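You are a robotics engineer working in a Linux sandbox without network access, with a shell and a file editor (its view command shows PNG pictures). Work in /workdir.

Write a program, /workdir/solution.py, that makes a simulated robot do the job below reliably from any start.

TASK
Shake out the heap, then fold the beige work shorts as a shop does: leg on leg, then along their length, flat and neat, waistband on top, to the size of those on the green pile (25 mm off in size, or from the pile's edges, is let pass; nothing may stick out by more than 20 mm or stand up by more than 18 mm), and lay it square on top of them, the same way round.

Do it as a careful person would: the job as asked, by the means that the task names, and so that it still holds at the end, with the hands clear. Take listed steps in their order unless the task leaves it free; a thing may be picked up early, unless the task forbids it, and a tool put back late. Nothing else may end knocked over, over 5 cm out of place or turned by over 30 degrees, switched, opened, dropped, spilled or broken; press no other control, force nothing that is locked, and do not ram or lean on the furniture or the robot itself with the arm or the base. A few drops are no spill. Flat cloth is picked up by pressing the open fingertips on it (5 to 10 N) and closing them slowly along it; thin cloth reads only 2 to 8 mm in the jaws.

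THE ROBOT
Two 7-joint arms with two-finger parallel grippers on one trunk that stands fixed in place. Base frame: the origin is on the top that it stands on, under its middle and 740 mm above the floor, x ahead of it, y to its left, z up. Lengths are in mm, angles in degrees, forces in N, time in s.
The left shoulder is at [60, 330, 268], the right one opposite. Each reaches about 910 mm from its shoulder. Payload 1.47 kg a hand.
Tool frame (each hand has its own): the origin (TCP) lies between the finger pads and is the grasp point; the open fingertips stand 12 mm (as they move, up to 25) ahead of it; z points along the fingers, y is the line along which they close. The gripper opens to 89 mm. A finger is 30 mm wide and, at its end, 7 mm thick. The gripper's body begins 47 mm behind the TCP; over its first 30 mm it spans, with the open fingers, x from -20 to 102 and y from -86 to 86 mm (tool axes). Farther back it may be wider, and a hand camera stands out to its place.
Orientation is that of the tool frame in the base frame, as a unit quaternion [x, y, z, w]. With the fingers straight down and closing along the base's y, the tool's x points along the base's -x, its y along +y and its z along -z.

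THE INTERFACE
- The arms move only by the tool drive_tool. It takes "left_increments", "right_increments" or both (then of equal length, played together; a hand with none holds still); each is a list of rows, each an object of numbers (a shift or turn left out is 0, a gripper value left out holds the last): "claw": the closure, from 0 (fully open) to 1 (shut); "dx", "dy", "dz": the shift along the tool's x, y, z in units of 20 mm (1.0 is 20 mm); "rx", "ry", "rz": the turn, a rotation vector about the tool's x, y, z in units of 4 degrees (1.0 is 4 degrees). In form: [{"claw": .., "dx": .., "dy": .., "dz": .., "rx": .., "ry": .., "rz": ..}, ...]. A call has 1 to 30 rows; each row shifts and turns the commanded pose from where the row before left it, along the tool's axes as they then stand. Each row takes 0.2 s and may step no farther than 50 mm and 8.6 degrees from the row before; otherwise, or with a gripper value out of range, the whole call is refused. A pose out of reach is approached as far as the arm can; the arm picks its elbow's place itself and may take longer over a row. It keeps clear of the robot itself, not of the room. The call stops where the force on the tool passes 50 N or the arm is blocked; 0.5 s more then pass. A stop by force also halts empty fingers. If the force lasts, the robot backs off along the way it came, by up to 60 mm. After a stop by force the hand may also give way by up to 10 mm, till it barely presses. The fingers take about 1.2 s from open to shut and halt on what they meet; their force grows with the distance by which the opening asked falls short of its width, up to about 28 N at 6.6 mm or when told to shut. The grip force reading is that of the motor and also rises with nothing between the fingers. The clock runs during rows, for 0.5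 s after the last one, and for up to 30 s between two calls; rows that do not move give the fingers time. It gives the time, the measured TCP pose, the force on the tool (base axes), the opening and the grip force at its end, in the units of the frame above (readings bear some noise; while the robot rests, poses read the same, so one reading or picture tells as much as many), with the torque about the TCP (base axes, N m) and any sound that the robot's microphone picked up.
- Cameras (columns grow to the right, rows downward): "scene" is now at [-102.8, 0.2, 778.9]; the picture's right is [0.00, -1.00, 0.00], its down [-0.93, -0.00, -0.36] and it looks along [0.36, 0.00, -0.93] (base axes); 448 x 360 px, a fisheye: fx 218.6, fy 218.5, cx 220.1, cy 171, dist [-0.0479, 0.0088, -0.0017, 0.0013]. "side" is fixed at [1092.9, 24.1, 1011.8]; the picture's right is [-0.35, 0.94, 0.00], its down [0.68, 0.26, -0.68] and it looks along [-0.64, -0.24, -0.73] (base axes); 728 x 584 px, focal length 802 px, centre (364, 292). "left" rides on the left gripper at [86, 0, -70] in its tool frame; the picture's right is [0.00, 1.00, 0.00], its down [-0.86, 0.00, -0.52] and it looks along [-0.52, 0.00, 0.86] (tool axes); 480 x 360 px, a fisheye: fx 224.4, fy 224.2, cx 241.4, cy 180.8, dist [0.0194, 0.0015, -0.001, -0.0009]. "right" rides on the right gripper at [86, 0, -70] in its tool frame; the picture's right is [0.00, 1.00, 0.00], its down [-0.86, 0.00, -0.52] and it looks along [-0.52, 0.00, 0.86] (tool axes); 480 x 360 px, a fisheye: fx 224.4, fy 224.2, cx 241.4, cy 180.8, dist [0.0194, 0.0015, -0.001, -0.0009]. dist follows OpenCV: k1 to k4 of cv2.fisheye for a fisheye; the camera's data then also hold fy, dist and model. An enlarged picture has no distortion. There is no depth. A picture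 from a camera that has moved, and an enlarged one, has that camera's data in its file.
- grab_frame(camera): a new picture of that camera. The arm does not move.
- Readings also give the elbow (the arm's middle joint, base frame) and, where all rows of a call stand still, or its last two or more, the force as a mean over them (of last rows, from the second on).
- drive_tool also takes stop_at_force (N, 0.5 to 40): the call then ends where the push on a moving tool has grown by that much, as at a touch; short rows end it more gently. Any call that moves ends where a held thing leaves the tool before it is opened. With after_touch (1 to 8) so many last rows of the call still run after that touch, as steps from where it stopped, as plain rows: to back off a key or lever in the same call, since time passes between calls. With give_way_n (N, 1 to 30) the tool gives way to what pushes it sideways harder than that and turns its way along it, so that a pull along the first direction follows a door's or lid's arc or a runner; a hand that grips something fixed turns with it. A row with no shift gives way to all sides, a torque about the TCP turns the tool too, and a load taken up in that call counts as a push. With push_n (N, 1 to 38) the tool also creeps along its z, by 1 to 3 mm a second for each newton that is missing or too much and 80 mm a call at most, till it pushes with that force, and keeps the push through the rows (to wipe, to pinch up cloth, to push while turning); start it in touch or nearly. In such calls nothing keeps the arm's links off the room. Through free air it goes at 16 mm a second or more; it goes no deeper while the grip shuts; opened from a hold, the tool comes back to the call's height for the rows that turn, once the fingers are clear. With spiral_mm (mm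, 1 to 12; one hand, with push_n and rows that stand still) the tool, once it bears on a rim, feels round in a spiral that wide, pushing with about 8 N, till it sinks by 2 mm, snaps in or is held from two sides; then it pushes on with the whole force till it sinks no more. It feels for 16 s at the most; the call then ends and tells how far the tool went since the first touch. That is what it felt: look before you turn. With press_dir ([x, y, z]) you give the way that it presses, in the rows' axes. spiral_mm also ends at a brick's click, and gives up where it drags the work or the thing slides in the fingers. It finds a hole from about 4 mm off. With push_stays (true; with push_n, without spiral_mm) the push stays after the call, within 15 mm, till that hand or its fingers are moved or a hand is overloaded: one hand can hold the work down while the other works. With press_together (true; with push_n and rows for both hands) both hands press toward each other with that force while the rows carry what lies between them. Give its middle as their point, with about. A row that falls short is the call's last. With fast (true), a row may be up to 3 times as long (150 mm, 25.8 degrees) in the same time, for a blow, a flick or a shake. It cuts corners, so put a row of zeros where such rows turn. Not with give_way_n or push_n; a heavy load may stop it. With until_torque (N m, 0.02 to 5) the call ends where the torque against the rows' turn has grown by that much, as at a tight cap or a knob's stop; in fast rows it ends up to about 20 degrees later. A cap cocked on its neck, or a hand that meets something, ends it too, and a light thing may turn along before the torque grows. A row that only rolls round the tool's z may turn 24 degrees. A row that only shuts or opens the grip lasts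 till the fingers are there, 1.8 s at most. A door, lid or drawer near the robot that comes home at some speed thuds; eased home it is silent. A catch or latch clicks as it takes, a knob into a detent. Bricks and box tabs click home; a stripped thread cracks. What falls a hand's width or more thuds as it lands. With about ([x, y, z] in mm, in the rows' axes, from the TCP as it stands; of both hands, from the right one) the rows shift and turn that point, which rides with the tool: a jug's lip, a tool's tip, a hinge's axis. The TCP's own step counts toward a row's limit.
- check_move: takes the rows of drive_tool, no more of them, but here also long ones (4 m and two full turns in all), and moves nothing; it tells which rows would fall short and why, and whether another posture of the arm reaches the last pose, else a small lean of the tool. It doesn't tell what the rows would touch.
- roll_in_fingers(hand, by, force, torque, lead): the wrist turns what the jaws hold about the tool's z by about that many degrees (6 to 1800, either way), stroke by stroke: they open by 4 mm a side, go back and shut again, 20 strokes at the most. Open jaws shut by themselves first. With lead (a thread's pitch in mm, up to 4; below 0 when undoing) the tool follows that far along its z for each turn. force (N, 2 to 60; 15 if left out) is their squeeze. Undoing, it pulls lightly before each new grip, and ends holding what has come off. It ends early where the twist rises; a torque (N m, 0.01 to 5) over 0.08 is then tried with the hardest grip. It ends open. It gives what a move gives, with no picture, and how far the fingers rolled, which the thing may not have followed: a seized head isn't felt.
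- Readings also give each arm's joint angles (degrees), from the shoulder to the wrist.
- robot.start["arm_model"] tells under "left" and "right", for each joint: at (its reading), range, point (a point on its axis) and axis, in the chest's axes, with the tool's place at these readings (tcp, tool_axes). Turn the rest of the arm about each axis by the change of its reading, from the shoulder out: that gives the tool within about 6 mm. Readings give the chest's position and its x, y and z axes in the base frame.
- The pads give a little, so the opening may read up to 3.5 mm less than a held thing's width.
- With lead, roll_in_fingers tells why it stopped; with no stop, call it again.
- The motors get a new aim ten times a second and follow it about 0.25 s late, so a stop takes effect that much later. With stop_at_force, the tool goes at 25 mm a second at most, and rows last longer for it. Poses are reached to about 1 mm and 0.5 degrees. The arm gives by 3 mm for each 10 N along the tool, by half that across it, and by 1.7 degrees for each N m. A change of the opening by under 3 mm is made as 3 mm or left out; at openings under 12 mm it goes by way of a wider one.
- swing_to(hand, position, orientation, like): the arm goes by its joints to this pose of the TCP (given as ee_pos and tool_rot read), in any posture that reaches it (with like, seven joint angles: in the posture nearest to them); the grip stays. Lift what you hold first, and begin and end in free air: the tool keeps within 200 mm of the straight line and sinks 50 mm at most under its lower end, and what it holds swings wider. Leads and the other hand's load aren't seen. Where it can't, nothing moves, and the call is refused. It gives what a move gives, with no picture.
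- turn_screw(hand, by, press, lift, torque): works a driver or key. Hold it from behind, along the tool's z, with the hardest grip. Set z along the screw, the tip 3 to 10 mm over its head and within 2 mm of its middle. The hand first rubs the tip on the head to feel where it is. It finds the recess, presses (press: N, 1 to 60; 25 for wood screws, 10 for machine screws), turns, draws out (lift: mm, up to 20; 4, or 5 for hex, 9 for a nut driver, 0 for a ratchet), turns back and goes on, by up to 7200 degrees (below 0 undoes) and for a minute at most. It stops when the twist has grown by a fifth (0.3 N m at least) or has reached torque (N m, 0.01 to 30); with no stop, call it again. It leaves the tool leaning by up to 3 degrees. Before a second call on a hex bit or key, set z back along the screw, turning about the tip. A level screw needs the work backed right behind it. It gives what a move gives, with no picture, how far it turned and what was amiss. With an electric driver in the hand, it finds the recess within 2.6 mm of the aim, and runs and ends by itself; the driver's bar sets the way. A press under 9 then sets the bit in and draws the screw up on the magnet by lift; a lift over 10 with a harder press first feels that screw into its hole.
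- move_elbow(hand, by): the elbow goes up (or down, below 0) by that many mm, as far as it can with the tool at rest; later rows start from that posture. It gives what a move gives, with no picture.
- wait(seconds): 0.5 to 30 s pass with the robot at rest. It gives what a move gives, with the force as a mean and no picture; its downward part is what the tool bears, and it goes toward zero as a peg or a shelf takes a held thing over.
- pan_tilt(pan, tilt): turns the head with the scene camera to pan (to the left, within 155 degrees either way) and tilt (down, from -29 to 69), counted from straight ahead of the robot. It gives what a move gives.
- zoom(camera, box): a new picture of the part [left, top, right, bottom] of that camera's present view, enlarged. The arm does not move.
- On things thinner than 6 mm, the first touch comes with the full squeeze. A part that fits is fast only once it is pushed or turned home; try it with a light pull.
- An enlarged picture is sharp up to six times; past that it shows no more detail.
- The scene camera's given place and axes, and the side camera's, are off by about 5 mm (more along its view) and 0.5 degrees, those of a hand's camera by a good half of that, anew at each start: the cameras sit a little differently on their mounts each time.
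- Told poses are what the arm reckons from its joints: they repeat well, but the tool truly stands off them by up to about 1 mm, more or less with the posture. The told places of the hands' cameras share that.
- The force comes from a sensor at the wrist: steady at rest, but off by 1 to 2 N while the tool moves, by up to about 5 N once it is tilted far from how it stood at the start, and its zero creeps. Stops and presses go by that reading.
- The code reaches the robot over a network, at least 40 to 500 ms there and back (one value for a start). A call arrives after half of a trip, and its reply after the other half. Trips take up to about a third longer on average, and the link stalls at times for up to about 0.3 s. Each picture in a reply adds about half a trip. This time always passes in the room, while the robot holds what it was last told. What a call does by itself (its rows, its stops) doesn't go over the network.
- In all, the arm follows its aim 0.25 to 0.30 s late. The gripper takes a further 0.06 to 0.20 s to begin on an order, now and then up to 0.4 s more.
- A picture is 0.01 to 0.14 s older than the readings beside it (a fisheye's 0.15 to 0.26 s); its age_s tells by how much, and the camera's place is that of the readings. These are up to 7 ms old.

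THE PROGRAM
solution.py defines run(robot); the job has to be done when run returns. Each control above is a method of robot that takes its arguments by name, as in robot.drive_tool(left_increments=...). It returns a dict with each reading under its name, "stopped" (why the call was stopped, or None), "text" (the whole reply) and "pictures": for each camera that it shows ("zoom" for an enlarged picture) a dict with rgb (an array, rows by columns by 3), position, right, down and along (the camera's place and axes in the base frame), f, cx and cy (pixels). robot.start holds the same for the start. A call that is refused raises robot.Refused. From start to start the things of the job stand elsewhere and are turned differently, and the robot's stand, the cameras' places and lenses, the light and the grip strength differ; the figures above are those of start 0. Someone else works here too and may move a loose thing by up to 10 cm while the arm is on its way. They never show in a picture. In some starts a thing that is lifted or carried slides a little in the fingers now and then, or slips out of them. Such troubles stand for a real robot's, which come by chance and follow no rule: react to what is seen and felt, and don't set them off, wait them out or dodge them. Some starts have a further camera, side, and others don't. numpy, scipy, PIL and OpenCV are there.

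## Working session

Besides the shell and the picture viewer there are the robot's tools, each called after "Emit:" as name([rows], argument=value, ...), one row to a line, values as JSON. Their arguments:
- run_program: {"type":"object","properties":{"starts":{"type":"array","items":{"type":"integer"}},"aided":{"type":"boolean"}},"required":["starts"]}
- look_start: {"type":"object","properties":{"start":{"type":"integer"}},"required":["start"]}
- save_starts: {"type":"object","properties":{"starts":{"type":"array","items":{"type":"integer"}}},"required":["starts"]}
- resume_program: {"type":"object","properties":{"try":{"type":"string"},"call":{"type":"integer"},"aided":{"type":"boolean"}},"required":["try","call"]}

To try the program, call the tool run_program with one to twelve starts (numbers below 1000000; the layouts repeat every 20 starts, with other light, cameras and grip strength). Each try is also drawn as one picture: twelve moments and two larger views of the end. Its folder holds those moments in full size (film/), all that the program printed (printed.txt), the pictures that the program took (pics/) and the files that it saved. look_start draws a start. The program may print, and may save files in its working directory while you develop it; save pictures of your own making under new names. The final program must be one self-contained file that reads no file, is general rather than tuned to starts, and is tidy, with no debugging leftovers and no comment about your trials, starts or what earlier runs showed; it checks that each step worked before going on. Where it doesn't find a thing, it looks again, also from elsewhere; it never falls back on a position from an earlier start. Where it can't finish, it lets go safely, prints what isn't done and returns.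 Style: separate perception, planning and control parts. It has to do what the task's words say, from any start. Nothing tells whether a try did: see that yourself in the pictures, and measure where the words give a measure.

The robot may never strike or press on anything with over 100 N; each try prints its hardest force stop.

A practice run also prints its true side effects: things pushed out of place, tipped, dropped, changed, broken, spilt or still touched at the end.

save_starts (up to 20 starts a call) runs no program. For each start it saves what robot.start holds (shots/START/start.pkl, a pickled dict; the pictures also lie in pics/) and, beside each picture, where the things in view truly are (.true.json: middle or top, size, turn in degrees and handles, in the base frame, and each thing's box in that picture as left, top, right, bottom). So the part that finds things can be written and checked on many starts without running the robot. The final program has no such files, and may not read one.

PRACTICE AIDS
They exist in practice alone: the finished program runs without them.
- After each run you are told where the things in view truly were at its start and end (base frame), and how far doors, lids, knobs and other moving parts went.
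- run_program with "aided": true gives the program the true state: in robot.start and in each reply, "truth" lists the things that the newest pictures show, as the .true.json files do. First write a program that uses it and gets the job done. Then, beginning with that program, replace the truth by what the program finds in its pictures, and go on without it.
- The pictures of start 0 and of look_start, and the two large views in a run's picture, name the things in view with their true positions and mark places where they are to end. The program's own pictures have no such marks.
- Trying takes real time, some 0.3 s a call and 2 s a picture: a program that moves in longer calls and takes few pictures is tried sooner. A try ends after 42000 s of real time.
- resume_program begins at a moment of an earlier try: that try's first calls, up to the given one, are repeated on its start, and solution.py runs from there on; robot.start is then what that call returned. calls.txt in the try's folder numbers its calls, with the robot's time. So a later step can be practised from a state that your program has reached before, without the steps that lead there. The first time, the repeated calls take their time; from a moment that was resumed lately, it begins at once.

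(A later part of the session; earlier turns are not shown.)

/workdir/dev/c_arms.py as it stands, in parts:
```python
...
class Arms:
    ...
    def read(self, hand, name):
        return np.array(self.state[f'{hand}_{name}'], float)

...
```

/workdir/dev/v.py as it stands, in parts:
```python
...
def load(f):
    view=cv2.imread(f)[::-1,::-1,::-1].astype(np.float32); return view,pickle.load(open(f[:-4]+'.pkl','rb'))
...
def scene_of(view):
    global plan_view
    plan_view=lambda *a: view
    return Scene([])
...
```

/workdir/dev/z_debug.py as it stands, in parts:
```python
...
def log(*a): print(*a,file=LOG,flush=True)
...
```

```bash
cd /workdir; cat dev/b_see.py dev/c_arms.py
```

```text
# ---------------------------------------------------------------- perception

ORIGIN = np.array([40., -500.])
GRID = np.stack(np.meshgrid(np.arange(760.), np.arange(1260.), indexing='ij'), -1) + ORIGIN
TINTS = {'table': (-.25, .22), 'beige': (.17, -.39), 'green': (-.18, -.3), 'grey': (0, -.02), 'yellow': (.2, -1.5),
         'wood': (.55, -.45)}


def camera_axes(picture):
    return np.array([picture['right'], picture['down'], picture['along']])


def project(picture, xy, z):
    points = np.concatenate([xy, np.full_like(xy[..., :1], z)], -1)
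    q = (points - picture['position']) @ camera_axes(picture).T
    if picture.get('model') == 'fisheye':
        radius = np.hypot(q[..., 0], q[..., 1]) + 1e-9
        angle = np.arctan2(radius, q[..., 2])
        scale = angle * np.polyval([*picture['dist'][::-1], 1], angle ** 2) / radius
    else:
        scale = 1 / np.maximum(q[..., 2], 1e-3)
    return np.stack([picture['cx'] + picture['f'] * scale * q[..., 0],
                     picture['cy'] + picture.get('fy', picture['f']) * scale * q[..., 1]], -1)


def plan_view(pictures, z):
    """The pictures laid on the level z, 1 mm a pixel; later ones cover earlier ones."""
    view = np.zeros((*GRID.shape[:2], 3), np.float32)
    best = np.full(GRID.shape[:2], -1.)
    for i, picture in enumerate(pictures):
        uv = project(picture, GRID, z).astype(np.float32)
        rows, columns = picture['rgb'].shape[:2]
        inside = np.minimum(np.minimum(uv[..., 0], columns - 1 - uv[..., 0]), np.minimum(uv[..., 1], rows - 1 - uv[..., 1]))
        rank = np.where(inside > 1, inside + 1000 * (i > 0), -1)
        warped = cv2.remap(picture['rgb'], uv[..., 0], uv[..., 1], cv2.INTER_CUBIC)
        view[rank > best] = warped[rank > best]
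        best = np.maximum(best, rank)
    return view


def at(image, xy):
    """The image's values at these places of the table."""
    index = np.moveaxis(np.asarray(xy) - ORIGIN, -1, 0)
    return ndi.map_coordinates(np.asarray(image, np.float32), index, order=1, mode='nearest')


def sort_colours(view):
    """A mask for each tint, after taking out the colour cast by the blue table."""
    light = np.log(cv2.GaussianBlur(view, (0, 0), 1.2) + 4)
    tint = light[..., [0, 2]] - light[..., 1:2]
    lit = view.max(-1) > 22
    blue = lit & (tint[..., 1] - tint[..., 0] > .25)
    if blue.sum() > 5000:
        tint -= np.clip(np.median(tint[blue], 0) - TINTS['table'], -.15, .15) * .7
    weight = np.array([1.5, 1], np.float32)
    nearest = np.argmin([np.linalg.norm((tint - np.float32(t)) * weight, axis=-1) for t in TINTS.values()], 0)
    return {name: lit & (nearest == i) for i, name in enumerate(TINTS)}


def disc(radius):
    return cv2.getStructuringElement(cv2.MORPH_ELLIPSE, (2 * radius + 1,) * 2)


def largest(mask, within=True):
    mask = cv2.morphologyEx(mask.astype(np.uint8), cv2.MORPH_OPEN, disc(3))
    mask = cv2.morphologyEx(mask, cv2.MORPH_CLOSE, disc(2))
    labels, count = ndi.label(mask)
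    if count == 0:
        return mask > 0
    sizes = ndi.sum(mask & within, labels, np.arange(1, count + 1))
    return ndi.binary_fill_holes(labels == 1 + np.argmax(sizes))


def far_edge(table):
    """How far ahead the table's top ends."""
    band = (GRID[0, :, 1] > -440) & (GRID[0, :, 1] < 400)
    share = table[:, band].mean(1)
    return GRID[np.flatnonzero(ndi.minimum_filter1d(share, 5) > .1).max(initial=0), 0, 0] + 3


def outline(mask):
    """The mask's rim in steps of 1 mm, counter-clockwise."""
    rim = max(cv2.findContours(mask.astype(np.uint8), cv2.RETR_EXTERNAL, cv2.CHAIN_APPROX_NONE)[0], key=len)
    rim = ndi.gaussian_filter1d(rim[:, 0, ::-1] + ORIGIN, 2, axis=0, mode='wrap')
    if np.sum(rim[:, 0] * np.roll(rim[:, 1], -1) - rim[:, 1] * np.roll(rim[:, 0], -1)) < 0:
        rim = rim[::-1]
    rim = np.vstack([rim, rim[:1]])
    along = np.r_[0, np.cumsum(np.linalg.norm(np.diff(rim, axis=0), axis=1))]
    return np.stack([np.interp(np.arange(along[-1]), along, rim[:, k]) for k in (0, 1)], -1)


class Corner:
    """A corner of the outline: its tip, its two edges' directions and the way into the cloth."""

    def __init__(self, rim, index):
        self.index = index
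        arms = [rim[(index + sense * np.arange(6, 32)) % len(rim)] for sense in (1, -1)]
        self.edges = [unit(arm[-8:].mean(0) - arm[:8].mean(0)) for arm in arms]
        self.angle = np.degrees(np.arccos(np.clip(self.edges[0] @ self.edges[1], -1, 1)))
        self.inward = unit(arms[0].mean(0) + arms[1].mean(0) - 2 * rim[index])
        self.tip = rim[index] - 2 * self.inward


def corners(rim):
    ahead, behind = unit(np.roll(rim, -18, 0) - rim), unit(rim - np.roll(rim, 18, 0))
    bend = np.degrees(np.arctan2(behind[:, 0] * ahead[:, 1] - behind[:, 1] * ahead[:, 0], np.sum(ahead * behind, 1)))
    peaks = (bend > 35) & (bend == ndi.maximum_filter1d(bend, 41, mode='wrap'))
    return [Corner(rim, i) for i in np.flatnonzero(peaks)]


# ---------------------------------------------------------------- control

class Setback(Exception):
    """A step did not go as it should."""


class Arms:
    def __init__(self, robot):
        self.robot, self.state = robot, robot.start
        self.chains = {hand: Chain(hand, robot.start) for hand in HANDS}
        self.holding = set()

    def read(self, hand, name):
        return np.array(self.state[f'{hand}_{name}'], float)

    def pose(self, hand, yaw_near=None):
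        if yaw_near is None:
            yaw_near = self.chains[hand].yaw_guess(self.read(hand, 'joint angles'))
        return pose_of(self.read(hand, 'ee_pos'), self.read(hand, 'tool_rot'), yaw_near)

    def call(self, name, **arguments):
        try:
            self.state = getattr(self.robot, name)(**arguments)
        except self.robot.Refused as refusal:
            raise Setback(f'{name} was refused: {refusal}')
        return self.state['stopped']

    def check_hold(self):
        for hand in self.holding:
            if self.read(hand, 'width') < 1:
                raise Setback(f'the {hand} hand has lost the shorts')

    def rows(self, hand, path, claw):
        place, turn, rows = self.read(hand, 'ee_pos'), Rot.from_quat(self.read(hand, 'tool_rot')), []
        for target in path:
            shift = turn.inv().apply(target[:3] - place) / 20
            spin = (turn.inv() * rotation(target)).as_rotvec(degrees=True) / 4
            rows.append(dict(zip(('dx', 'dy', 'dz', 'rx', 'ry', 'rz'), map(float, (*shift, *spin)))))
            place, turn = target[:3], rotation(target)
        if claw is not None:
            rows[0]['claw'] = float(claw)
        return rows

    def move(self, goals, step=45., turn=8., opening=None, **options):
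        """Straight legs through each hand's waypoints, played together. True if a touch that was asked for ended it."""
        paths = sample({hand: np.vstack([self.pose(hand), ways]) for hand, ways in goals.items()}, step, turn)
        claw = None if opening is None else 1 - opening / 89
        for first in range(0, len(next(iter(paths.values()))), 30):
            parts = {hand: path[first:first + 30] for hand, path in paths.items()}
            rows = {f'{hand}_increments': self.rows(hand, part, claw) for hand, part in parts.items()}
            stopped = self.call('drive_tool', **rows, **options)
            self.check_hold()
            if stopped and 'stop_at_force' in options and 'as was asked' in stopped:
                return True
            if stopped:
                raise Setback(stopped)
            for hand, part in parts.items():
                if np.linalg.norm(part[-1][:3] - self.read(hand, 'ee_pos')) > 15:
                    raise Setback(f'the {hand} arm fell short')
        return False

    def begin(self, hand, ways):
        """Goes through free air to the first waypoint, in the posture that suits all of them."""
        joints, _ = self.chains[hand].best_posture(ways, self.read(hand, 'joint angles'))
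        stopped = self.call('swing_to', hand=hand, position=ways[0][:3].tolist(),
                            orientation=rotation(ways[0]).as_quat().tolist(), like=joints.tolist())
        if stopped:
            raise Setback(stopped)
        self.check_hold()

    def jaws(self, openings):
        self.call('drive_tool', **{f'{hand}_increments': [{'claw': float(1 - mm / 89)}] for hand, mm in openings.items()})

    def pinch(self, spots, opening, force=7):
        """Presses the open fingertips on the cloth at these poses and closes them along it."""
        self.move({hand: [spot] for hand, spot in spots.items()}, opening=opening)
        rows = [{'claw': 1 - opening / 89}] * 4 + [{'claw': 1.}]
        self.call('drive_tool', push_n=force, **{f'{hand}_increments': rows for hand in spots})
        self.move({hand: [self.pose(hand) + [0, 0, 8, 0, 0, 0]] for hand in spots})
        self.holding |= set(spots)
        self.tighten()

    def tighten(self):
        """Jaws that have halted before their full squeeze are eased and shut again."""
        for _ in range(3):
            self.check_hold()
            weak = [hand for hand in self.holding if self.read(hand, 'grasp_force') < 14]
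            if not weak:
                return
            self.jaws({hand: self.read(hand, 'width') + 3 for hand in weak})
            self.jaws({hand: 0 for hand in weak})

    def release(self, hands=HANDS, opening=30):
        self.holding -= set(hands)
        self.jaws({hand: opening for hand in hands})

    def rise(self, hands=HANDS, z=220):
        low = {hand: self.pose(hand) for hand in hands if self.pose(hand)[2] < z - 10}
        if low:
            self.move({hand: [reach(hand, p[:2], z, p[3], p[4:])] for hand, p in low.items()})
```

```bash
cd /workdir; cat dev/d_job.py dev/z_debug.py dev/x_exp.py dev/v.py dev/t_kin.py dev/mk.sh
```

```text
# ---------------------------------------------------------------- planning

PARK = {'left': pose((330, 470), 400, 0), 'right': pose((500, -330), 450, 0)}
LOOKOUT = pose((335, -110), 500, 0, (15, 0))


def other(hand):
    return HANDS[hand == 'left']


class Scene:
    """The shorts on the table, as one look from above shows them."""

    def __init__(self, pictures):
        self.view = plan_view(pictures, 5)
        colours = sort_colours(self.view)
        self.edge = far_edge(colours['table'])
        self.cloth = largest(colours['beige'], GRID[..., 0] < self.edge - 10)
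        self.points = GRID[self.cloth]
        if len(self.points) < 10000:
            raise Setback('the shorts are not in sight')
        self.rim = outline(self.cloth)
        self.corners = corners(self.rim)


def tiles(picture, points, size=430):
    """Boxes in the picture whose enlargements cover these places of the table."""
    low, high = points.min(0) - 25, points.max(0) + 25
    cuts = [np.linspace(a, b, 1 + int(np.ceil((b - a) / size))) for a, b in zip(low, high)]
    rows, columns = picture['rgb'].shape[:2]
    for xs in zip(cuts[0], cuts[0][1:]):
        for ys in zip(cuts[1], cuts[1][1:]):
            uv = project(picture, np.array([[x, y] for x in xs for y in ys]), 5)
            box = np.clip([uv.min(0) - 3, uv.max(0) + 3], 0, [columns, rows])
            if (box[1] - box[0]).min() > 20:
                yield box.ravel().round().astype(int).tolist()


class Job:
    def __init__(self, robot):
        self.robot, self.arms = robot, Arms(robot)

    def park(self, hand):
        if np.linalg.norm(self.arms.pose(hand) - PARK[hand]) > 10:
            self.arms.begin(hand, [PARK[hand]])

    def survey(self):
        self.arms.rise()
        self.park('left')
        self.arms.begin('right', [LOOKOUT])
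        self.arms.call('wait', seconds=.5)
        self.seen = self.robot.grab_frame(camera='right')
        wide = self.seen['pictures']['right']
        close = [self.robot.zoom(camera='right', box=box)['pictures']['zoom'] for box in tiles(wide, Scene([wide]).points)]
        return Scene([wide, *close])

    def choose_grip(self, hands, xy, closing, later=lambda hand, yaw: []):
        """The hand and yaw with most room to pinch at xy along a closing direction: (room, hand, waypoints)."""
        options = []
        for hand in hands:
            natural = bearing(xy - BASE[hand])
            first = near_angle(bearing(closing) + 90, natural, 180)
            for yaw in (first, first - 180 * np.sign(first - natural)):
                ways = [reach(hand, xy, z, yaw) for z in (200, 38)]
                room = self.arms.chains[hand].best_posture(ways + later(hand, yaw))[1]
                options.append((min(room, 50) - 3 * np.linalg.norm(ways[1][4:]), hand, ways + later(hand, yaw)))
        return max(options, key=lambda option: option[0])


import time, pickle
T0=time.time(); LOG=open('log.txt','w'); np.set_printoptions(precision=1,suppress=True,linewidth=200)
def log(*a): print(*a,file=LOG,flush=True)
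_call=Arms.call
def call(self,name,**k):
    st=_call(self,name,**k)
    log('t=%.1f r=%.0f %s'%(self.state['clock'],time.time()-T0,name[:5]),*['%s%s F%s w%.1f g%.0f m%.0f'%(h[0].upper(),np.round(self.pose(h)).astype(int).tolist(),self.read(h,'contact_force'),self.read(h,'width'),self.read(h,'grasp_force'),self.chains[h].room(self.read(h,'joint angles'))) for h in HANDS],(st or '')[:100])
    return st
Arms.call=call
def truth(rep,name='beige'):
    t=[t for t in rep.get('truth',[]) or [] if name in t['name']]
    return t[0] if t else None
def brief(rep):
    t=truth(rep)
    if t: log('   own',np.array(t['own_corners']).astype(int).tolist(),'neck',t['neck'],'open',t['lies_open'],'top',t['top_z'])
    return t
NS=[0]
def keep(view,info=None):
    NS[0]+=1; cv2.imwrite('view%02d.png'%NS[0],np.clip(view,0,255).astype(np.uint8)[::-1,::-1,::-1]); pickle.dump(info,open('view%02d.pkl'%NS[0],'wb'))

def trail(job,scene,c,V):
    a=job.arms; xy=c.tip+12*c.inward
    room,h,ways=job.choose_grip(HANDS,xy,c.inward,lambda h,yaw:[reach(h,(xy+[400,-100])/2,400,yaw)])
    log('grip',h,room,xy,ways[0],'V',V,'inward',bearing(c.inward))
    job.park(other(h)); a.begin(h,ways); a.pinch({h:ways[1]},36); a.move({h:[reach(h,xy,150,ways[0][3]),ways[2]]})
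    s=1 if h=='right' else -1; yaw=near_angle(90 if V==2 else 0,a.pose(h)[3],180)
    if abs(yaw)>100: yaw-=180*np.sign(yaw)
    y=lambda v: -85+s*v
    hang=reach(h,(420,-60),720,yaw,(25,25*s))
    W={0:[(400,y(215),560),(400,y(-215),50)],1:[(400,y(215),560),(400,y(235),330),(400,y(125),120),(400,y(-215),50)],3:[(scene.edge-20,y(100),520),(scene.edge+10,y(130),300),(scene.edge,y(130),70),(340,y(-200),50)]}[1 if V==2 else V]
    W=[reach(h,w[:2],w[2],yaw) for w in W]; first=reach(h,ways[2][:2],400,yaw)
    a.begin(h,[first,hang]+W); a.move({h:[hang]})
    a.move({h:[hang-[0,0,70,0,0,0],hang]*2},step=100,fast=True); a.call('wait',seconds=.5)
    brief(job.robot.zoom(camera='scene',box=[110,10,370,270]))
    a.move({h:W}); a.release([h])
def run(robot):
    job=Job(robot); a=job.arms; robot.pan_tilt(pan=0,tilt=40)
    V0=int(truth(robot.start)['centre'][0])%4
    for k in range(4):
        try:
            sc=job.survey(); t=brief(job.seen); keep(sc.view,dict(t=t,V=(V0+k-1)%4,edge=sc.edge,green=truth(job.seen,'green')))
            if k==3: break
            own=np.array(t['own_corners'])
            cs=[c for c in sc.corners if c.tip[0]<sc.edge-15 and c.tip[1]>-400]
            d=[min(np.linalg.norm(c.tip-own[j,:2])+(j==2)*50*(k==0) for j in ((2,3) if k<2 else (0,1))) for c in cs]; c=cs[int(np.argmin(d))]; log('corner',c.tip,c.angle,'d',min(d))
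            trail(job,sc,c,(V0+k)%4)
        except Setback as e:
            log('SETBACK',e); a.release()
import sys,pickle,glob; sys.path.insert(0,'/workdir/dev')
src=''.join(open('/workdir/dev/'+f).read() for f in ('a_head.py','b_see.py','c_arms.py','d_job.py')); exec(src)
def load(f):
    view=cv2.imread(f)[::-1,::-1,::-1].astype(np.float32); return view,pickle.load(open(f[:-4]+'.pkl','rb'))
def px(xy): return (int(round(1259-(xy[1]+500))),int(round(759-(xy[0]-40))))
def sheet(ims,cols,out='/workdir/tmp/m.png'):
    H=max(i.shape[0] for i in ims);W=max(i.shape[1] for i in ims); M=np.zeros(((len(ims)+cols-1)//cols*H,cols*W,3),np.uint8)
    for k,i in enumerate(ims): M[k//cols*H:k//cols*H+i.shape[0],k%cols*W:k%cols*W+i.shape[1]]=i
    cv2.imwrite(out,M)
def scene_of(view):
    global plan_view
    plan_view=lambda *a: view
    return Scene([])
def show(f,box=(120,720,-480,330),scale=.55,extra=None):
    view,info=load(f); im=np.ascontiguousarray(view[::-1,::-1,::-1]).astype(np.uint8); lab=f.split('/')[-2][4:].replace('start','s')+' '+f[-6:-4]
    try:
        sc=scene_of(view)
        for p in sc.rim[::3]: im[px(p)[::-1]]=(0,0,255)
        if extra: lab+=extra(sc,im,info)
        else:
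            for c in sc.corners: cv2.line(im,px(c.tip),px(c.tip-20*c.inward),(255,255,255),2)
        cv2.line(im,px((sc.edge,700)),px((sc.edge,-480)),(255,255,0),1)
    except Setback as e: lab+=str(e)
    if info and info.get('t'):
        for j,p in enumerate(info['t']['own_corners']): cv2.circle(im,px(p),7,(0,255,0) if j>1 else (255,0,255),2)
        lab+=' %s o%.2f'%(info.get('V',''),info['t']['lies_open'])
    a,b=px((box[1],box[3])),px((box[0],box[2])); im=cv2.resize(im[a[1]:b[1],a[0]:b[0]],None,fx=scale,fy=scale,interpolation=cv2.INTER_AREA)
    cv2.putText(im,lab,(4,14),0,.45,(0,255,255),1); return im
if __name__=='__main__':
    cols=int(sys.argv[1]); sheet([show(f,scale=float(sys.argv[2])) for f in sys.argv[3:]],cols)
import sys,pickle,time; sys.path.insert(0,'/workdir/dev')
from a_head import *
np.set_printoptions(precision=0,suppress=True,linewidth=200)
S=pickle.load(open('/workdir/shots/3/start.pkl','rb')); CH={h:Chain(h,S) for h in HANDS}
def P(x,y,z,yaw,lx=0,ly=0): return pose((x,y),z,yaw,(lx,ly))
def test(tag,h,W,v=False):
    t=time.time(); q,room=CH[h].best_posture(W); print('##',tag,h,'room %.0f'%room,q,'%.1fs'%(time.time()-t))
    if v or room<25:
        for a,b in zip([W[0]]+W,W):
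            r=1e9
            for p in sample({h:np.array([a,b])},40,10)[h]: q,m=CH[h].solve(q,p); r=min(r,CH[h].room(q))
            print('    ',b,q,'miss %.0f room %.0f'%(m,r),CH[h].forward(q)[2][3])
#!/bin/bash
cd /workdir/dev; cat a_head.py b_see.py c_arms.py d_job.py z_debug.py ${1:-x_exp.py} > ../solution.py; python3 -m pyflakes ../solution.py 2>/dev/null | head; python3 -c "import ast;ast.parse(open('../solution.py').read())"
```

View /workdir/start0/pics/000_side.png

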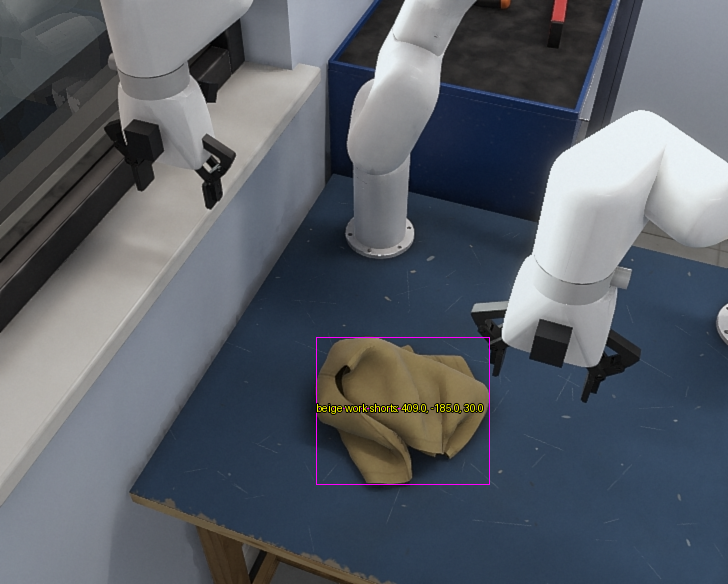

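```bash
cd /workdir; ls runs/010_start0 runs/010_start0/film; cat runs/010_start0/calls.txt | head -60; cut -c1-220 runs/010_start0/log.txt | head -80; cat runs/010_start0/printed.txt | head -30
```

```text
runs/010_start0:
calls.txt
film
film.png
log.txt
pics
printed.txt
solution.py
top01.png

runs/010_start0/film:
00_0s.png
01_7s.png
02_14s.png
03_19s.png
04_25s.png
05_30s.png
06_36s.png
07_41s.png
08_48s.png
09_53s.png
10_59s.png
11_59s.png
1 1.4 s pan_tilt
2 4.0 s drive_tool
3 7.5 s drive_tool
4 9.3 s swing_to
5 10.6 s swing_to
6 11.6 s drive_tool
7 11.7 s grab_frame
8 14.0 s drive_tool
9 15.2 s drive_tool
10 17.6 s drive_tool
11 19.1 s drive_tool
12 23.1 s drive_tool
13 24.8 s wait
14 24.8 s zoom
15 25.0 s grab_frame
16 25.2 s grab_frame
17 26.9 s wait
18 27.0 s grab_frame
19 28.4 s drive_tool
20 28.5 s grab_frame
21 29.8 s drive_tool
22 29.9 s grab_frame
23 35.6 s drive_tool
24 38.5 s drive_tool
25 40.7 s drive_tool
26 41.6 s drive_tool
27 41.7 s zoom
28 41.8 s grab_frame
29 43.5 s drive_tool
30 45.1 s wait
31 45.2 s zoom
32 45.4 s grab_frame
33 47.6 s swing_to
34 52.4 s drive_tool
35 52.5 s zoom
36 52.7 s grab_frame
37 54.3 s drive_tool
38 55.5 s swing_to
39 58.7 s drive_tool
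40 58.8 s grab_frame
41 59.0 s zoom
t=4.0 r=3 L [401, 249, 380, -180, 0, 0] F[-0.2, 0.0, -0.2] w88.8 g0 R [400, -250, 380, -180, 0, 0] F[0.6, -0.4, 0.3] w88.8 g0 gap 220 
t=7.5 r=5 L [399, 251, 379, 0, 0, 0] F[0.0, 0.0, 0.0] w88.8 g0 R [400, -249, 381, 0, 0, 0] F[0.1, -0.2, 0.3] w88.8 g0 gap 78 
left [-39.8, -33.0, 36.6, 114.6, 19.1, 92.8, -6.8] [-15.0, 227.0, 537.0]
right [-15.7, -26.3, 21.4, 114.9, 9.4, 89.7, 3.6] [-17.0, -287.9, 551.9]
t=9.3 r=6 L [400, 250, 380, 0, 0, 0] F[-0.2, -0.1, 0.2] w88.8 g0 R [400, -250, 381, 0, 0, 0] F[0.0, -0.2, 0.3] w88.8 g0 gap 78 swing
t=10.6 r=7 L [400, 250, 380, 0, 0, 0] F[-0.3, 0.0, 0.3] w88.8 g0 R [400, -250, 380, 0, 0, 0] F[0.3, -0.3, 0.0] w88.8 g0 gap 157 swing
left [10.3, -24.2, 2.2, 115.5, 0.8, 88.5, 12.4] [-12.0, 340.9, 556.9]
right [-44.1, -34.7, 39.2, 114.2, 21.0, 93.7, -8.9] [-12.9, -213.0, 532.1]
t=11.6 r=8 L [400, 250, 380, 0, 0, 0] F[-0.3, -0.1, 0.1] w88.8 g0 R [370, -200, 420, 0, 15, 0] F[0.3, -0.5, -0.6] w88.8 g0 gap 185 
E 668.0 V 0
t=14.0 r=10 L [400, 250, 380, 0, 0, 0] F[-0.3, 0.0, 0.2] w88.8 g0 R [312, -207, 149, 22, 0, 0] F[0.4, -0.1, -0.1] w88.8 g0 gap 169 
t=15.2 r=13 L [399, 250, 380, 0, 0, 0] F[-0.3, 0.0, 0.4] w88.8 g0 R [312, -207, 39, 22, 0, 0] F[-0.2, 0.1, 0.1] w36.0 g0 gap 164 
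t=17.6 r=42 L [400, 250, 380, 0, 0, 0] F[-0.3, -0.1, 0.1] w88.8 g0 R [314, -207, 28, 22, 0, 0] F[1.4, -0.4, 4.9] w2.9 g28 gap 156 pinch
t=19.1 r=64 L [400, 250, 380, 0, 0, 0] F[-0.3, -0.2, 0.2] w88.8 g0 R [312, -207, 197, 22, 0, 0] F[1.0, 0.3, -1.7] w2.3 g28 gap 164 
t=23.1 r=109 L [451, 250, 500, -75, 85, 0] F[-0.3, -0.2, 0.1] w88.8 g0 R [429, -59, 861, 50, 90, 0] F[-0.2, -0.1, -2.0] w2.3 g28 gap 74 
   own [[388, -101, 422], [433, 27, 218], [412, 39, 522], [442, -36, 850]] neck [390.0, 1.0, 670.0] open 0.12 top 870.0
[412.  47. 523.] -78.92979742206063
t=28.4 r=169 L [399, 108, 543, -79, 90, 0] F[-0.5, -0.4, 0.2] w88.8 g0 R [429, -59, 860, 50, 90, 0] F[0.0, -0.4, -1.8] w2.3 g28 gap 74 
t=29.8 r=184 L [414, 40, 544, -79, 90, 0] F[-0.5, 0.2, 0.4] w88.8 g0 R [429, -59, 860, 50, 90, 0] F[0.0, -0.5, -2.0] w2.3 g28 gap 74 
t=35.6 r=261 L [414, 40, 543, -79, 90, 0] F[-0.5, 0.1, 0.4] w4.0 g4 R [429, -59, 860, 50, 90, 0] F[0.0, -0.6, -2.0] w2.3 g27 gap 74 grip
t=38.5 r=309 L [450, 110, 559, -70, 10, 0] F[0.0, -0.4, -1.5] w4.0 g3 R [450, -208, 560, 70, 10, 0] F[-0.6, 0.6, -1.0] w2.3 g28 gap 47 
STOPPED stopped in row 4 (left hand): the force on the tool changed by as much as was asked; the commanded pose now lies on the 
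t=40.7 r=346 L [450, 138, 560, -70, 10, 0] F[-0.2, -1.9, -1.5] w4.0 g3 R [450, -206, 560, 70, 10, 0] F[0.1, 1.5, -1.1] w2.3 g28 gap 47 
w 339.8
t=41.6 r=356 L [450, 99, 560, -70, 10, 0] F[-0.1, -0.8, -1.4] w4.0 g4 R [450, -241, 560, 70, 10, 0] F[0.6, 0.8, -1.3] w2.3 g28 gap 43 
   own [[467, -268, 77], [456, 135, 63], [453, 120, 548], [444, -230, 531]] neck [440.0, -33.0, 545.0] open 0.12 top 556.0
t=43.5 r=380 L [449, 102, 562, -70, 10, 0] F[0.0, -0.9, -1.0] w4.0 g3 R [448, -238, 563, 70, 11, 1] F[-0.9, 1.6, 0.5] w2.3 g27 gap 43 
   own [[474, -296, 71], [448, 136, 59], [452, 123, 548], [444, -228, 531]] neck [443.0, -31.0, 545.0] open 0.12 top 556.0
guard 5.01614865197098 -> 71.53270790768363 [ -9.5  -3.   15.   64.3  11.  113.5 -59.6] [-81.7 -13.1  69.3  63.1  25.6 117.6 -69.9]
t=47.6 r=415 L [451, 100, 560, -70, 10, 0] F[-0.1, -0.9, -1.3] w4.0 g4 R [450, -240, 561, 70, 11, 0] F[-0.1, 0.8, -1.0] w2.3 g28 gap 78 swing
STOPPED stopped in row 11 (right hand): the arm was blocked (forearm on something outside); the commanded pose is now the measur
t=52.4 r=456 L [465, 100, 336, -70, 10, 0] F[0.4, 0.0, -2.5] w4.0 g4 R [468, -239, 338, 70, 10, 0] F[-0.1, 0.9, -1.3] w2.3 g28 gap -20 
   own [[561, -297, 2], [542, 140, 2], [465, 121, 323], [461, -229, 308]] neck [452.0, -33.0, 318.0] open 0.32 top 331.0
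t=54.3 r=474 L [466, 99, 337, -70, 10, 0] F[0.1, 0.0, 0.0] w43.9 g0 R [468, -240, 338, 70, 10, 0] F[-0.1, 0.4, 0.0] w44.9 g0 gap -19 grip
guard -26.596671541177557 -> 72.16227750464589 [ 45.5 -19.1 -31.7 116.8  -2.1  74.1 -55. ] [-36.5 -20.4  36.9 115.9  21.6  78.3 -75.3]
t=55.5 r=480 L [466, 99, 337, -70, 10, 0] F[-0.1, 0.1, 0.2] w43.9 g0 R [467, -238, 340, 70, 9, 1] F[0.0, 0.2, 0.3] w44.9 g0 gap -17 swing
STOPPED stopped in row 9 (right hand): the arm was blocked (forearm on something outside); the commanded pose is now the measure
t=58.7 r=482 L [448, 163, 217, -51, 8, 0] F[0.2, 0.0, 0.0] w43.9 g0 R [447, -183, 240, 52, 10, 0] F[0.0, 0.0, 0.1] w44.9 g0 gap -5 
   own [[561, -297, 1], [542, 140, 2], [406, 67, 70], [382, -224, 18]] neck [386.0, -46.0, 2.0] open 0.44 top 70.0
   own [[561, -297, 1], [542, 140, 2], [406, 67, 70], [382, -224, 18]] neck [386.0, -46.0, 2.0] open 0.44 top 70.0
```

```bash
cd /workdir; ls shots/3 shots/3/pics; cat shots/3/pics/000_scene.true.json | python3 -m json.tool --compact | cut -c1-2500; ls runs/014_start0 runs/014_start0/pics; ls runs/010_start*/top*; ls tmp | head -50
```

```text
shots/3:
pics
start.pkl

shots/3/pics:
000_left.json
000_left.png
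000_left.true.json
000_right.json
000_right.png
000_right.true.json
000_scene.json
000_scene.png
000_scene.true.json
000_side.json
000_side.png
000_side.true.json
{"time_s":0.0,"things":[{"name":"beige work shorts","centre":[380.0,-256.0,30.0],"corners":[[524.0,-245.0,10.0],[400.0,-124.0,10.0],[265.0,-179.0,10.0],[333.0,-374.0,1.0]],"top_z":111.0,"own_corners":[[428.0,-271.0,1.0],[439.0,-160.0,1.0],[328.0,-122.0,4.0],[282.0,-258.0,3.0]],"lies_open":0.19,"neck":[369.0,-172.0,1.0],"box":[224,98,284,150]}]}
runs/014_start0:
calls.txt
film
film.png
log.txt
pics
printed.txt
solution.py
view01.pkl
view01.png

runs/014_start0/pics:
000_left.json
000_left.png
000_right.json
000_right.png
000_scene.json
000_scene.png
000_side.json
000_side.png
006_right.json
006_right.png
007_zoom.json
007_zoom.png
runs/010_start0/top01.png
runs/010_start10/top01.png
runs/010_start13/top01.png
runs/010_start14/top01.png
runs/010_start16/top01.png
runs/010_start3/top01.png
runs/010_start6/top01.png
runs/010_start8/top01.png
log.txt
m.png
m0.png
m1.png
p.py
p2.py
s.py
```

View /workdir/runs/014_start0/view01.png

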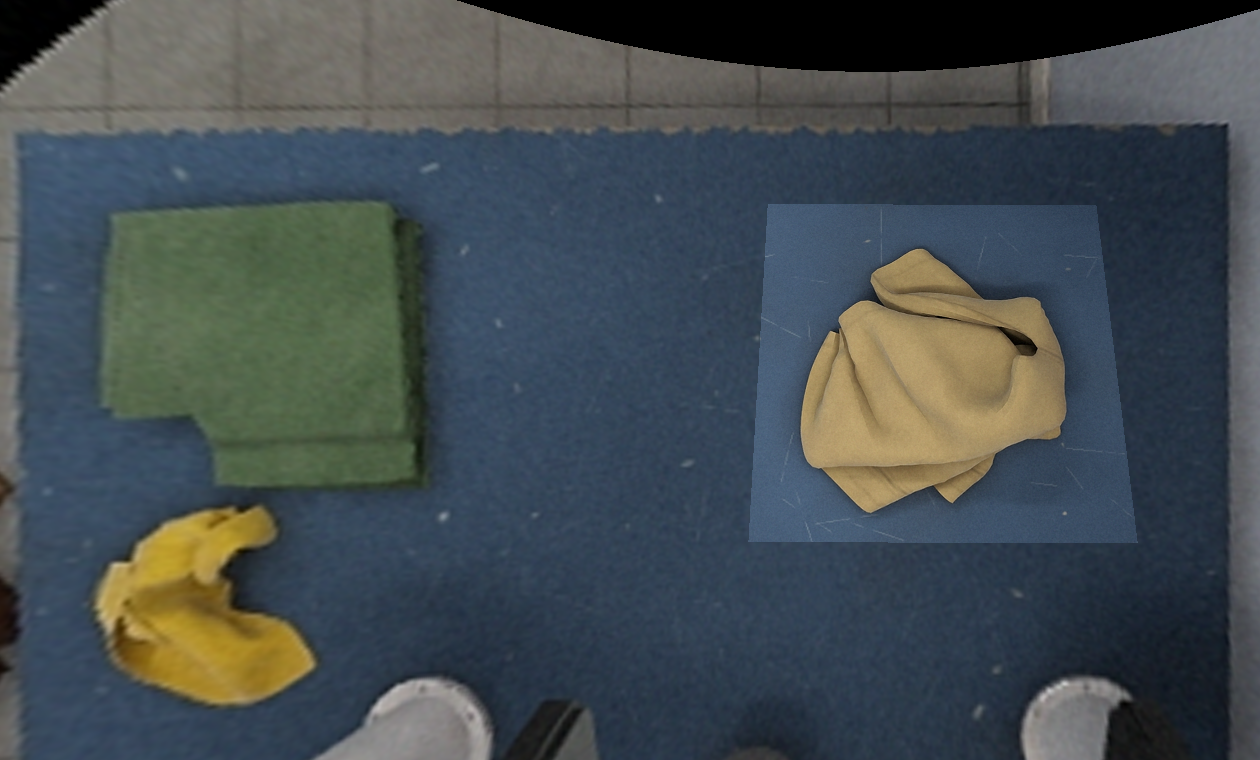

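```bash
cd /workdir; ls runs/010_start0/pics | grep png; cat runs/010_start0/solution.py | tail -75; cat dev/mont.py | head -30
```

```text
000_left.png
000_right.png
000_scene.png
000_side.png
008_right.png
018_zoom.png
019_side.png
020_left.png
022_left.png
024_left.png
027_left.png
034_zoom.png
035_side.png
038_zoom.png
039_side.png
043_zoom.png
044_side.png
050_right.png
051_zoom.png
        s=t*(1+k[0]*t**2+k[1]*t**4+k[2]*t**6+k[3]*t**8)/r
    else: s=1/np.maximum(q[...,2],1e-3)
    return np.stack([c['cx']+c['f']*s*q[...,0],c['cy']+c.get('fy',c['f'])*s*q[...,1]],-1)
GX,GY=np.meshgrid(np.arange(750,0,-2.),np.arange(750,-500,-2.),indexing='ij')
def top(c,z=0):
    uv=project(c,np.stack([GX,GY,GX*0+z],-1)).astype(np.float32)
    return cv2.remap(c['rgb'],uv[...,0],uv[...,1],cv2.INTER_CUBIC)
def beige(im):
    f=cv2.GaussianBlur(im.astype(np.float32),(0,0),1)+4
    u=np.log(f[...,0]/f[...,1]); v=np.log(f[...,2]/f[...,1])
    m=(u>0.0)&(u<0.36)&(u-v>0.27)&(v>-0.8)&(f[...,1]>25)&(GY<420)
    m=ndi.binary_opening(m,iterations=2); lab,n=ndi.label(m)
    if n==0: return m
    k=np.argmax(ndi.sum(m&(GX<570),lab,range(1,n+1)))+1
    return ndi.binary_fill_holes(lab==k)
NSAVE=[0]
def look(robot,cam,z=3):
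    rep=robot.grab_frame(camera=cam); brief(rep); im=top(rep['pictures'][cam],z); m=beige(im)
    o=im[:,:,::-1].copy(); o[m^ndi.binary_erosion(m)]=(0,0,255); NSAVE[0]+=1; cv2.imwrite('top%02d.png'%NSAVE[0],o)
    return m
def tip(m,d,back=22):
    pts=np.c_[GX[m],GY[m]]; s=pts@d; t=pts[np.argmax(s)]
    near=pts[np.linalg.norm(pts-t,axis=1)<60]; u=near.mean(0)-t; u/=np.linalg.norm(u)
    return t+back*u,u
def fit_yaw(y,mid): return (y-mid+90)%180+mid-90
def shots(robot,cam=None):
    rep=zoom(robot,'scene',[90,30,350,290]); robot.grab_frame(camera='side')
    if cam: robot.grab_frame(camera=cam)
    return rep
def far_edge(robot,cam):
    im=top(robot.grab_frame(camera=cam)['pictures'][cam]).astype(float)+4
    b=(np.log(im[...,2]/im[...,0])>.2)[:,(GY[0]<200)&(GY[0]>0)].mean(1)>.6
    return GX[np.argmax(b),0]
def lift_by_b(a,robot):
    own=np.array(truth(robot.start)['own_corners'])
    d=own[2]-own[3]; dl=np.degrees(np.arctan2(d[1],d[0]))-74.6; t=own[3,:2]+15*np.array([np.sin(np.radians(dl)),-np.cos(np.radians(dl))])
    a.move(right=P(*t,150,22+dl))
    pinch(a,dict(right=P(*t,0,22+dl)),width=36,z0=38)
    p=a.pose('right'); p[2]=200; a.move(right=p)
    a.move(right=[P(430,-60,860,50,90)],left=[P(450,250,500,-75,85)])
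    a.wait(1); return shots(robot,'left')
def both(a,c,w,pts,**kw):
    a.move(left=[P(x,c+w/2,z,-70,10,-r) for x,z,r in pts],right=[P(x,c-w/2,z,70,10,r) for x,z,r in pts],**kw)
def run(robot):
    T=truth(robot.start); V={409:0,380:1,464:2,472:0,449:1,471:2,439:3,431:3}[T['centre'][0]]
    a = Arms(robot); robot.pan_tilt(pan=0,tilt=40)
    ready(a)
    a.move(right=P(370,-200,420,0,15)); E=far_edge(robot,'right'); log('E',E,'V',V)
    lift_by_b(a,robot); a.wait(1)
    A=np.array(truth(robot.grab_frame(camera='left'))['own_corners'][2]); d=np.array([430,-45])-A[:2]
    az=np.clip(np.degrees(np.arctan2(d[1],d[0])),-100,-30); u=np.array([np.cos(np.radians(az)),np.sin(np.radians(az)),0]); log(A,az)
    G=A+[0,0,20]+u*8
    a.move(left=P(*(G-70*u),az,90)); robot.grab_frame(camera='left')
    a.move(left=P(*G,az,90),step=25); robot.grab_frame(camera='left')
    a.grip(left=1)
    a.move(left=[P(450,110,560,-70,10)],right=[P(450,-210,560,70,10)])
    a.move(step=10,opts=dict(stop_at_force=3),left=P(450,200,560,-70,10))
    w=a.pos('left')[1]-a.pos('right')[1]-4; c=-70; log('w',w)
    both(a,c,w,[(450,560,0)]); shots(robot)
    both(a,c,w,[(520,500,0),(430,570,0),(520,500,0),(430,570,0),(450,560,0)],step=120,opts=dict(fast=True))
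    a.wait(1); shots(robot)
    if V==0:
        both(a,c,w,[(560,490,0),(520,400,0),(220,50,0)],step=35)
    elif V==1:
        both(a,c,w,[(E+60,400,0),(E+50,80,0),(220,50,0)],step=35)
    elif V==2:
        both(a,c,w,[(300,560,0)]); a.wait(1)
        both(a,c,w,[(430,560,0),(570,520,0),(570,520,0),(480,400,0),(400,280,0),(330,160,0),(290,90,0),(250,60,0),(220,50,0)],step=148,opts=dict(fast=True))
    else:
        both(a,c,w,[(260,520,0),(260,420,0),(E-30,50,0)],step=35)
    shots(robot)
    a.grip(left=.5,right=.5)
    l,r=a.pose('left'),a.pose('right'); l[2]=r[2]=150
    a.move(left=[l,P(400,330,400,0,0)],right=[r,P(370,-80,500,0,15)])
    look(robot,'right'); zoom(robot,'right',[100,0,380,280])
import sys,cv2,numpy as np,os
# usage: mont.py out cols size files...
out,cols,size=sys.argv[1],int(sys.argv[2]),int(sys.argv[3]); fs=sys.argv[4:]
ims=[]
for f in fs:
    im=cv2.imread(f); s=size/max(im.shape[:2]); im=cv2.resize(im,None,fx=s,fy=s,interpolation=cv2.INTER_AREA if s<1 else cv2.INTER_CUBIC)
    p=f.split('/'); lab=(p[1][-9:]+' ' if len(p)>2 else '')+p[-1][:-4]
    cv2.putText(im,lab,(4,14),0,.45,(0,255,255),1); ims.append(im)
H=max(i.shape[0] for i in ims);W=max(i.shape[1] for i in ims)
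rows=(len(ims)+cols-1)//cols
M=np.zeros((rows*H,cols*W,3),np.uint8)
for k,i in enumerate(ims): M[k//cols*H:k//cols*H+i.shape[0],k%cols*W:k%cols*W+i.shape[1]]=i
cv2.imwrite(out,M)
```

```bash
cd /workdir; python3 dev/mont.py tmp/m.png 4 400 runs/010_start{0,3,6,8}/pics/018_zoom.png runs/010_start{0,3,6,8}/pics/020_left.png runs/010_start{0,3,6,8}/pics/024_left.png 2>&1 | tail -2; ls runs/010_start3/pics | grep png | tr '\n' ' '
```

```text
                                 ^^^^^^^^
AttributeError: 'NoneType' object has no attribute 'shape'
000_left.png 000_right.png 000_scene.png 000_side.png 008_right.png 018_zoom.png 019_side.png 020_left.png 022_left.png 025_left.png 027_left.png 034_zoom.png 035_side.png 039_zoom.png 040_side.png 044_zoom.png 045_side.png 048_right.png 050_zoom.png 
```

```bash
cd /workdir; fs=""; for s in 0 3 6 8; do fs="$fs $(ls runs/010_start$s/pics/*zoom.png | head -1)"; done; for s in 0 3 6 8; do fs="$fs $(ls runs/010_start$s/pics/0[12]*left.png | head -1)"; done; for s in 0 3 6 8; do fs="$fs $(ls runs/010_start$s/pics/0[12]*left.png | sed -n 3p)"; done; python3 dev/mont.py tmp/m.png 4 400 $fs
```

```text
(no output)
```

View /workdir/tmp/m.png

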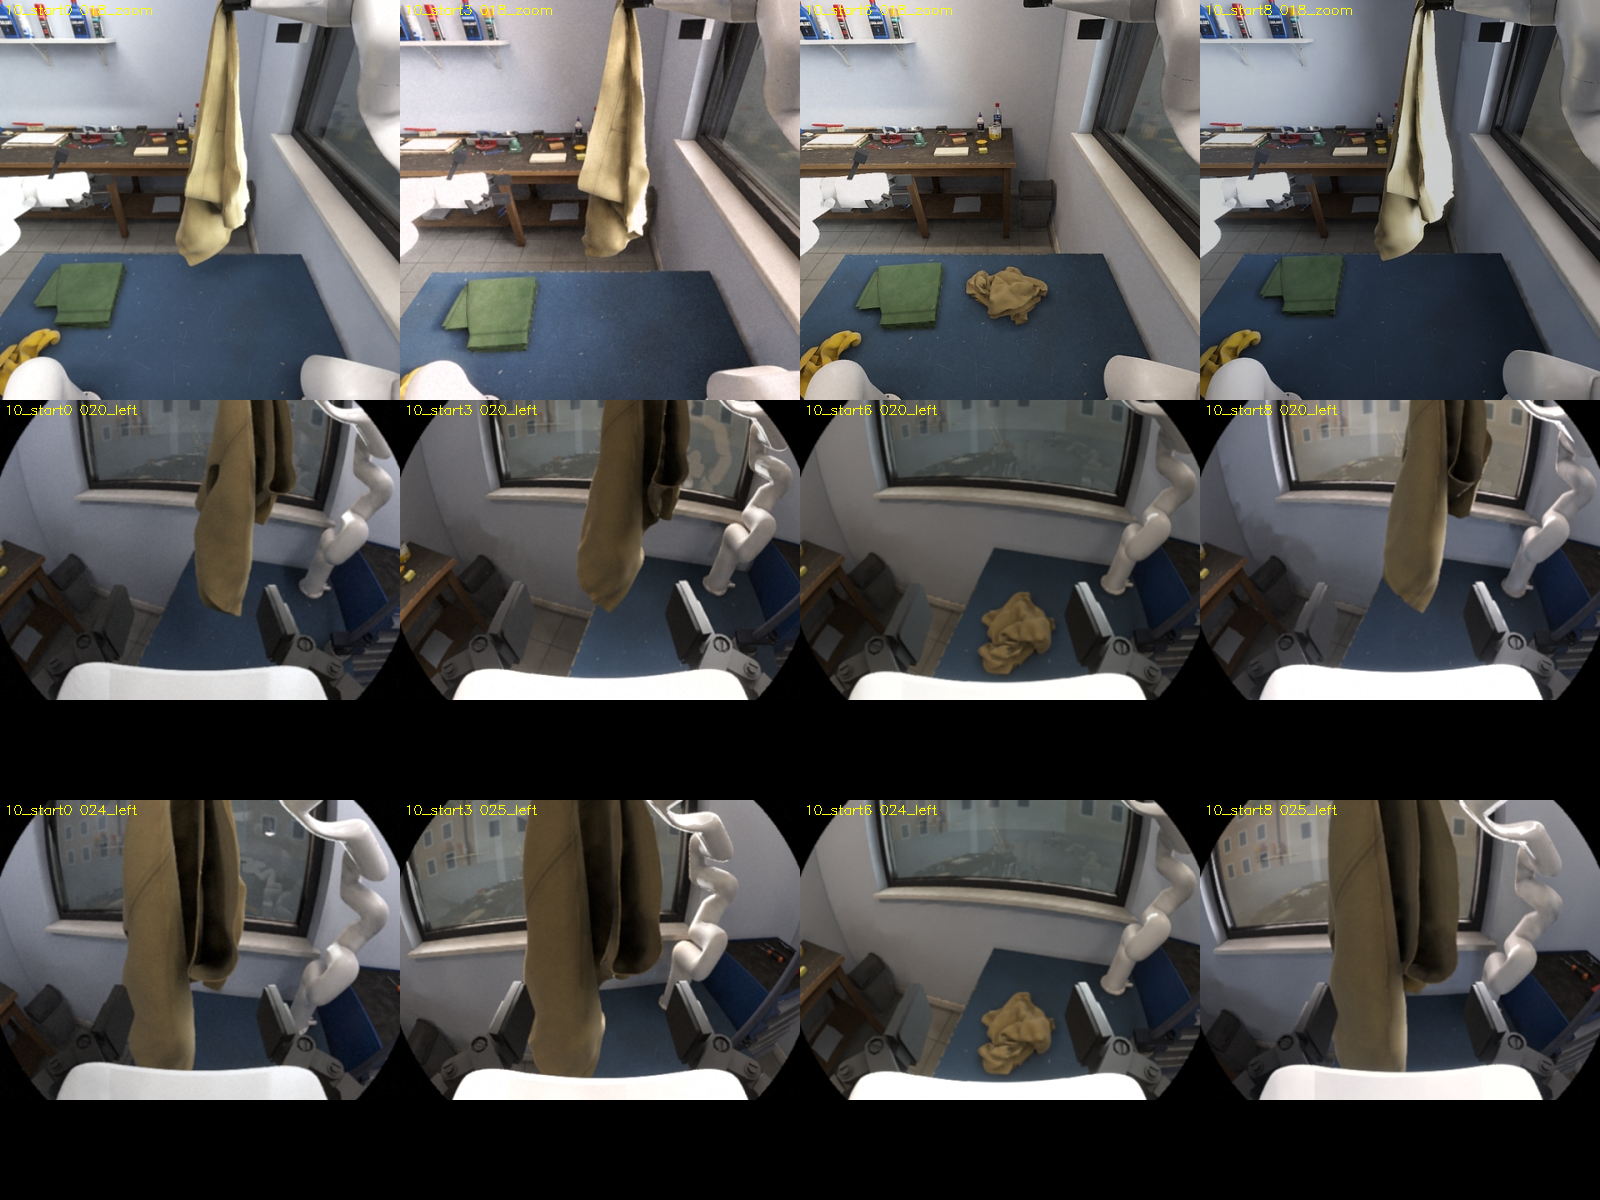

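```bash
cd /workdir; cat > tmp/p3.py <<'E'
import re,glob,ast,pickle,sys
sys.argv=['x']; exec(open('/workdir/dev/v.py').read().split("if __name__")[0])
for d in sorted(glob.glob('/workdir/runs/015_start*')):
    L=open(d+'/log.txt').read().split('\n'); k=0; last=None; g=None
    for i,l in enumerate(L):
        if l.startswith('t='): last=l
        if l.startswith('grip'): g=l; k+=1; gi=i
        if l.startswith('   own') and g and ' wait' in last and int(re.search(r'top (\d+)',l).group(1))>600:
            own=np.array(ast.literal_eval(re.search(r'own (\[\[.*\]\])',l).group(1)))
            h=g.split()[1]; P=np.array(ast.literal_eval(re.search(h[0].upper()+r'(\[[-\d, ]+\])',last).group(1)))
            j=np.argmax(own[:,2])
            if j<2 or own[j,2]<680: continue
            A=own[5-j]; hb=own[{3:0,2:1}[j]]; ha=own[{3:1,2:0}[j]]
            f=d+'/view%02d.png'%(k+1)
            try:
                view,info=load(f); sc=scene_of(view); o2=np.array(info['t']['own_corners']); dd=np.linalg.norm(sc.rim-o2[5-j,:2],axis=1).min()
            except Exception as e: dd=-1;o2=own*0
            V=g.split(' V ')[1].split()[0]
            print(d[-7:],k,h,'V',V,'j',j,'yaw',P[3],'A',(A-P[:3]).tolist(),'hemB',(hb-P[:3]).tolist(),'hemA',(ha-P[:3]).tolist(),'-> rim dist %.0f'%dd,'A z',o2[5-j,2],(o2[5-j]-o2[j])[:2],'open',info['t']['lies_open'] if info['t'] else None)
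            g=None
E
python3 tmp/p3.py
```

```text
_start0 1 left V 1 j 3 yaw 0 A [-55, 7, -366] hemB [58, -97, -456] hemA [-38, 12, -666] -> rim dist 13 A z 1.0 [ -96. -323.] open 0.27
_start0 2 left V 2 j 2 yaw -90 A [-42, 68, -338] hemB [-45, -66, -470] hemA [35, -95, -656] -> rim dist 128 A z 2.0 [ -20. -266.] open 0.48
start11 1 left V 3 j 3 yaw 0 A [-50, 23, -366] hemB [9, -112, -464] hemA [-4, 66, -671] -> rim dist -1 A z 0 [0 0] open 0.48
start12 1 left V 2 j 3 yaw -90 A [56, -96, -349] hemB [61, 64, -476] hemA [-26, -90, -669] -> rim dist 89 A z 35.0 [   0. -326.] open 0.32
start12 2 left V 3 j 3 yaw 0 A [-55, 31, -358] hemB [53, -97, -448] hemA [-46, 40, -668] -> rim dist 764 A z -723.0 [-258. -206.] open 0.32[ WARN:0@0.829] global loadsave.cpp:275 findDecoder imread_('/workdir/runs/015_start11/view02.png'): can't open/read file: check file path/integrity
Traceback (most recent call last):
  File "/workdir/tmp/p3.py", line 8, in <module>
    if l.startswith('   own') and g and ' wait' in last and int(re.search(r'top (\d+)',l).group(1))>600:
                                                                ^^^^^^^^^^^^^^^^^^^^^^^^^^^^^^^
AttributeError: 'NoneType' object has no attribute 'group'
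```

```bash
cd /workdir; python3 dev/v.py 4 .5 runs/015_start{0,1,2,4,5,7,9,11,12,15,17,19}/view02.png
```

```text
[ WARN:0@1.493] global loadsave.cpp:275 findDecoder imread_('runs/015_start11/view02.png'): can't open/read file: check file path/integrity
Traceback (most recent call last):
  File "/workdir/dev/v.py", line 30, in <module>
    cols=int(sys.argv[1]); sheet([show(f,scale=float(sys.argv[2])) for f in sys.argv[3:]],cols)
                                  ~~~~^^^^^^^^^^^^^^^^^^^^^^^^^^^^
  File "/workdir/dev/v.py", line 15, in show
    view,info=load(f); im=np.ascontiguousarray(view[::-1,::-1,::-1]).astype(np.uint8); lab=f.split('/')[-2][4:].replace('start','s')+' '+f[-6:-4]
              ~~~~^^^
  File "/workdir/dev/v.py", line 4, in load
    view=cv2.imread(f)[::-1,::-1,::-1].astype(np.float32); return view,pickle.load(open(f[:-4]+'.pkl','rb'))
         ~~~~~~~~~~~~~^^^^^^^^^^^^^^^^
TypeError: 'NoneType' object is not subscriptable
```

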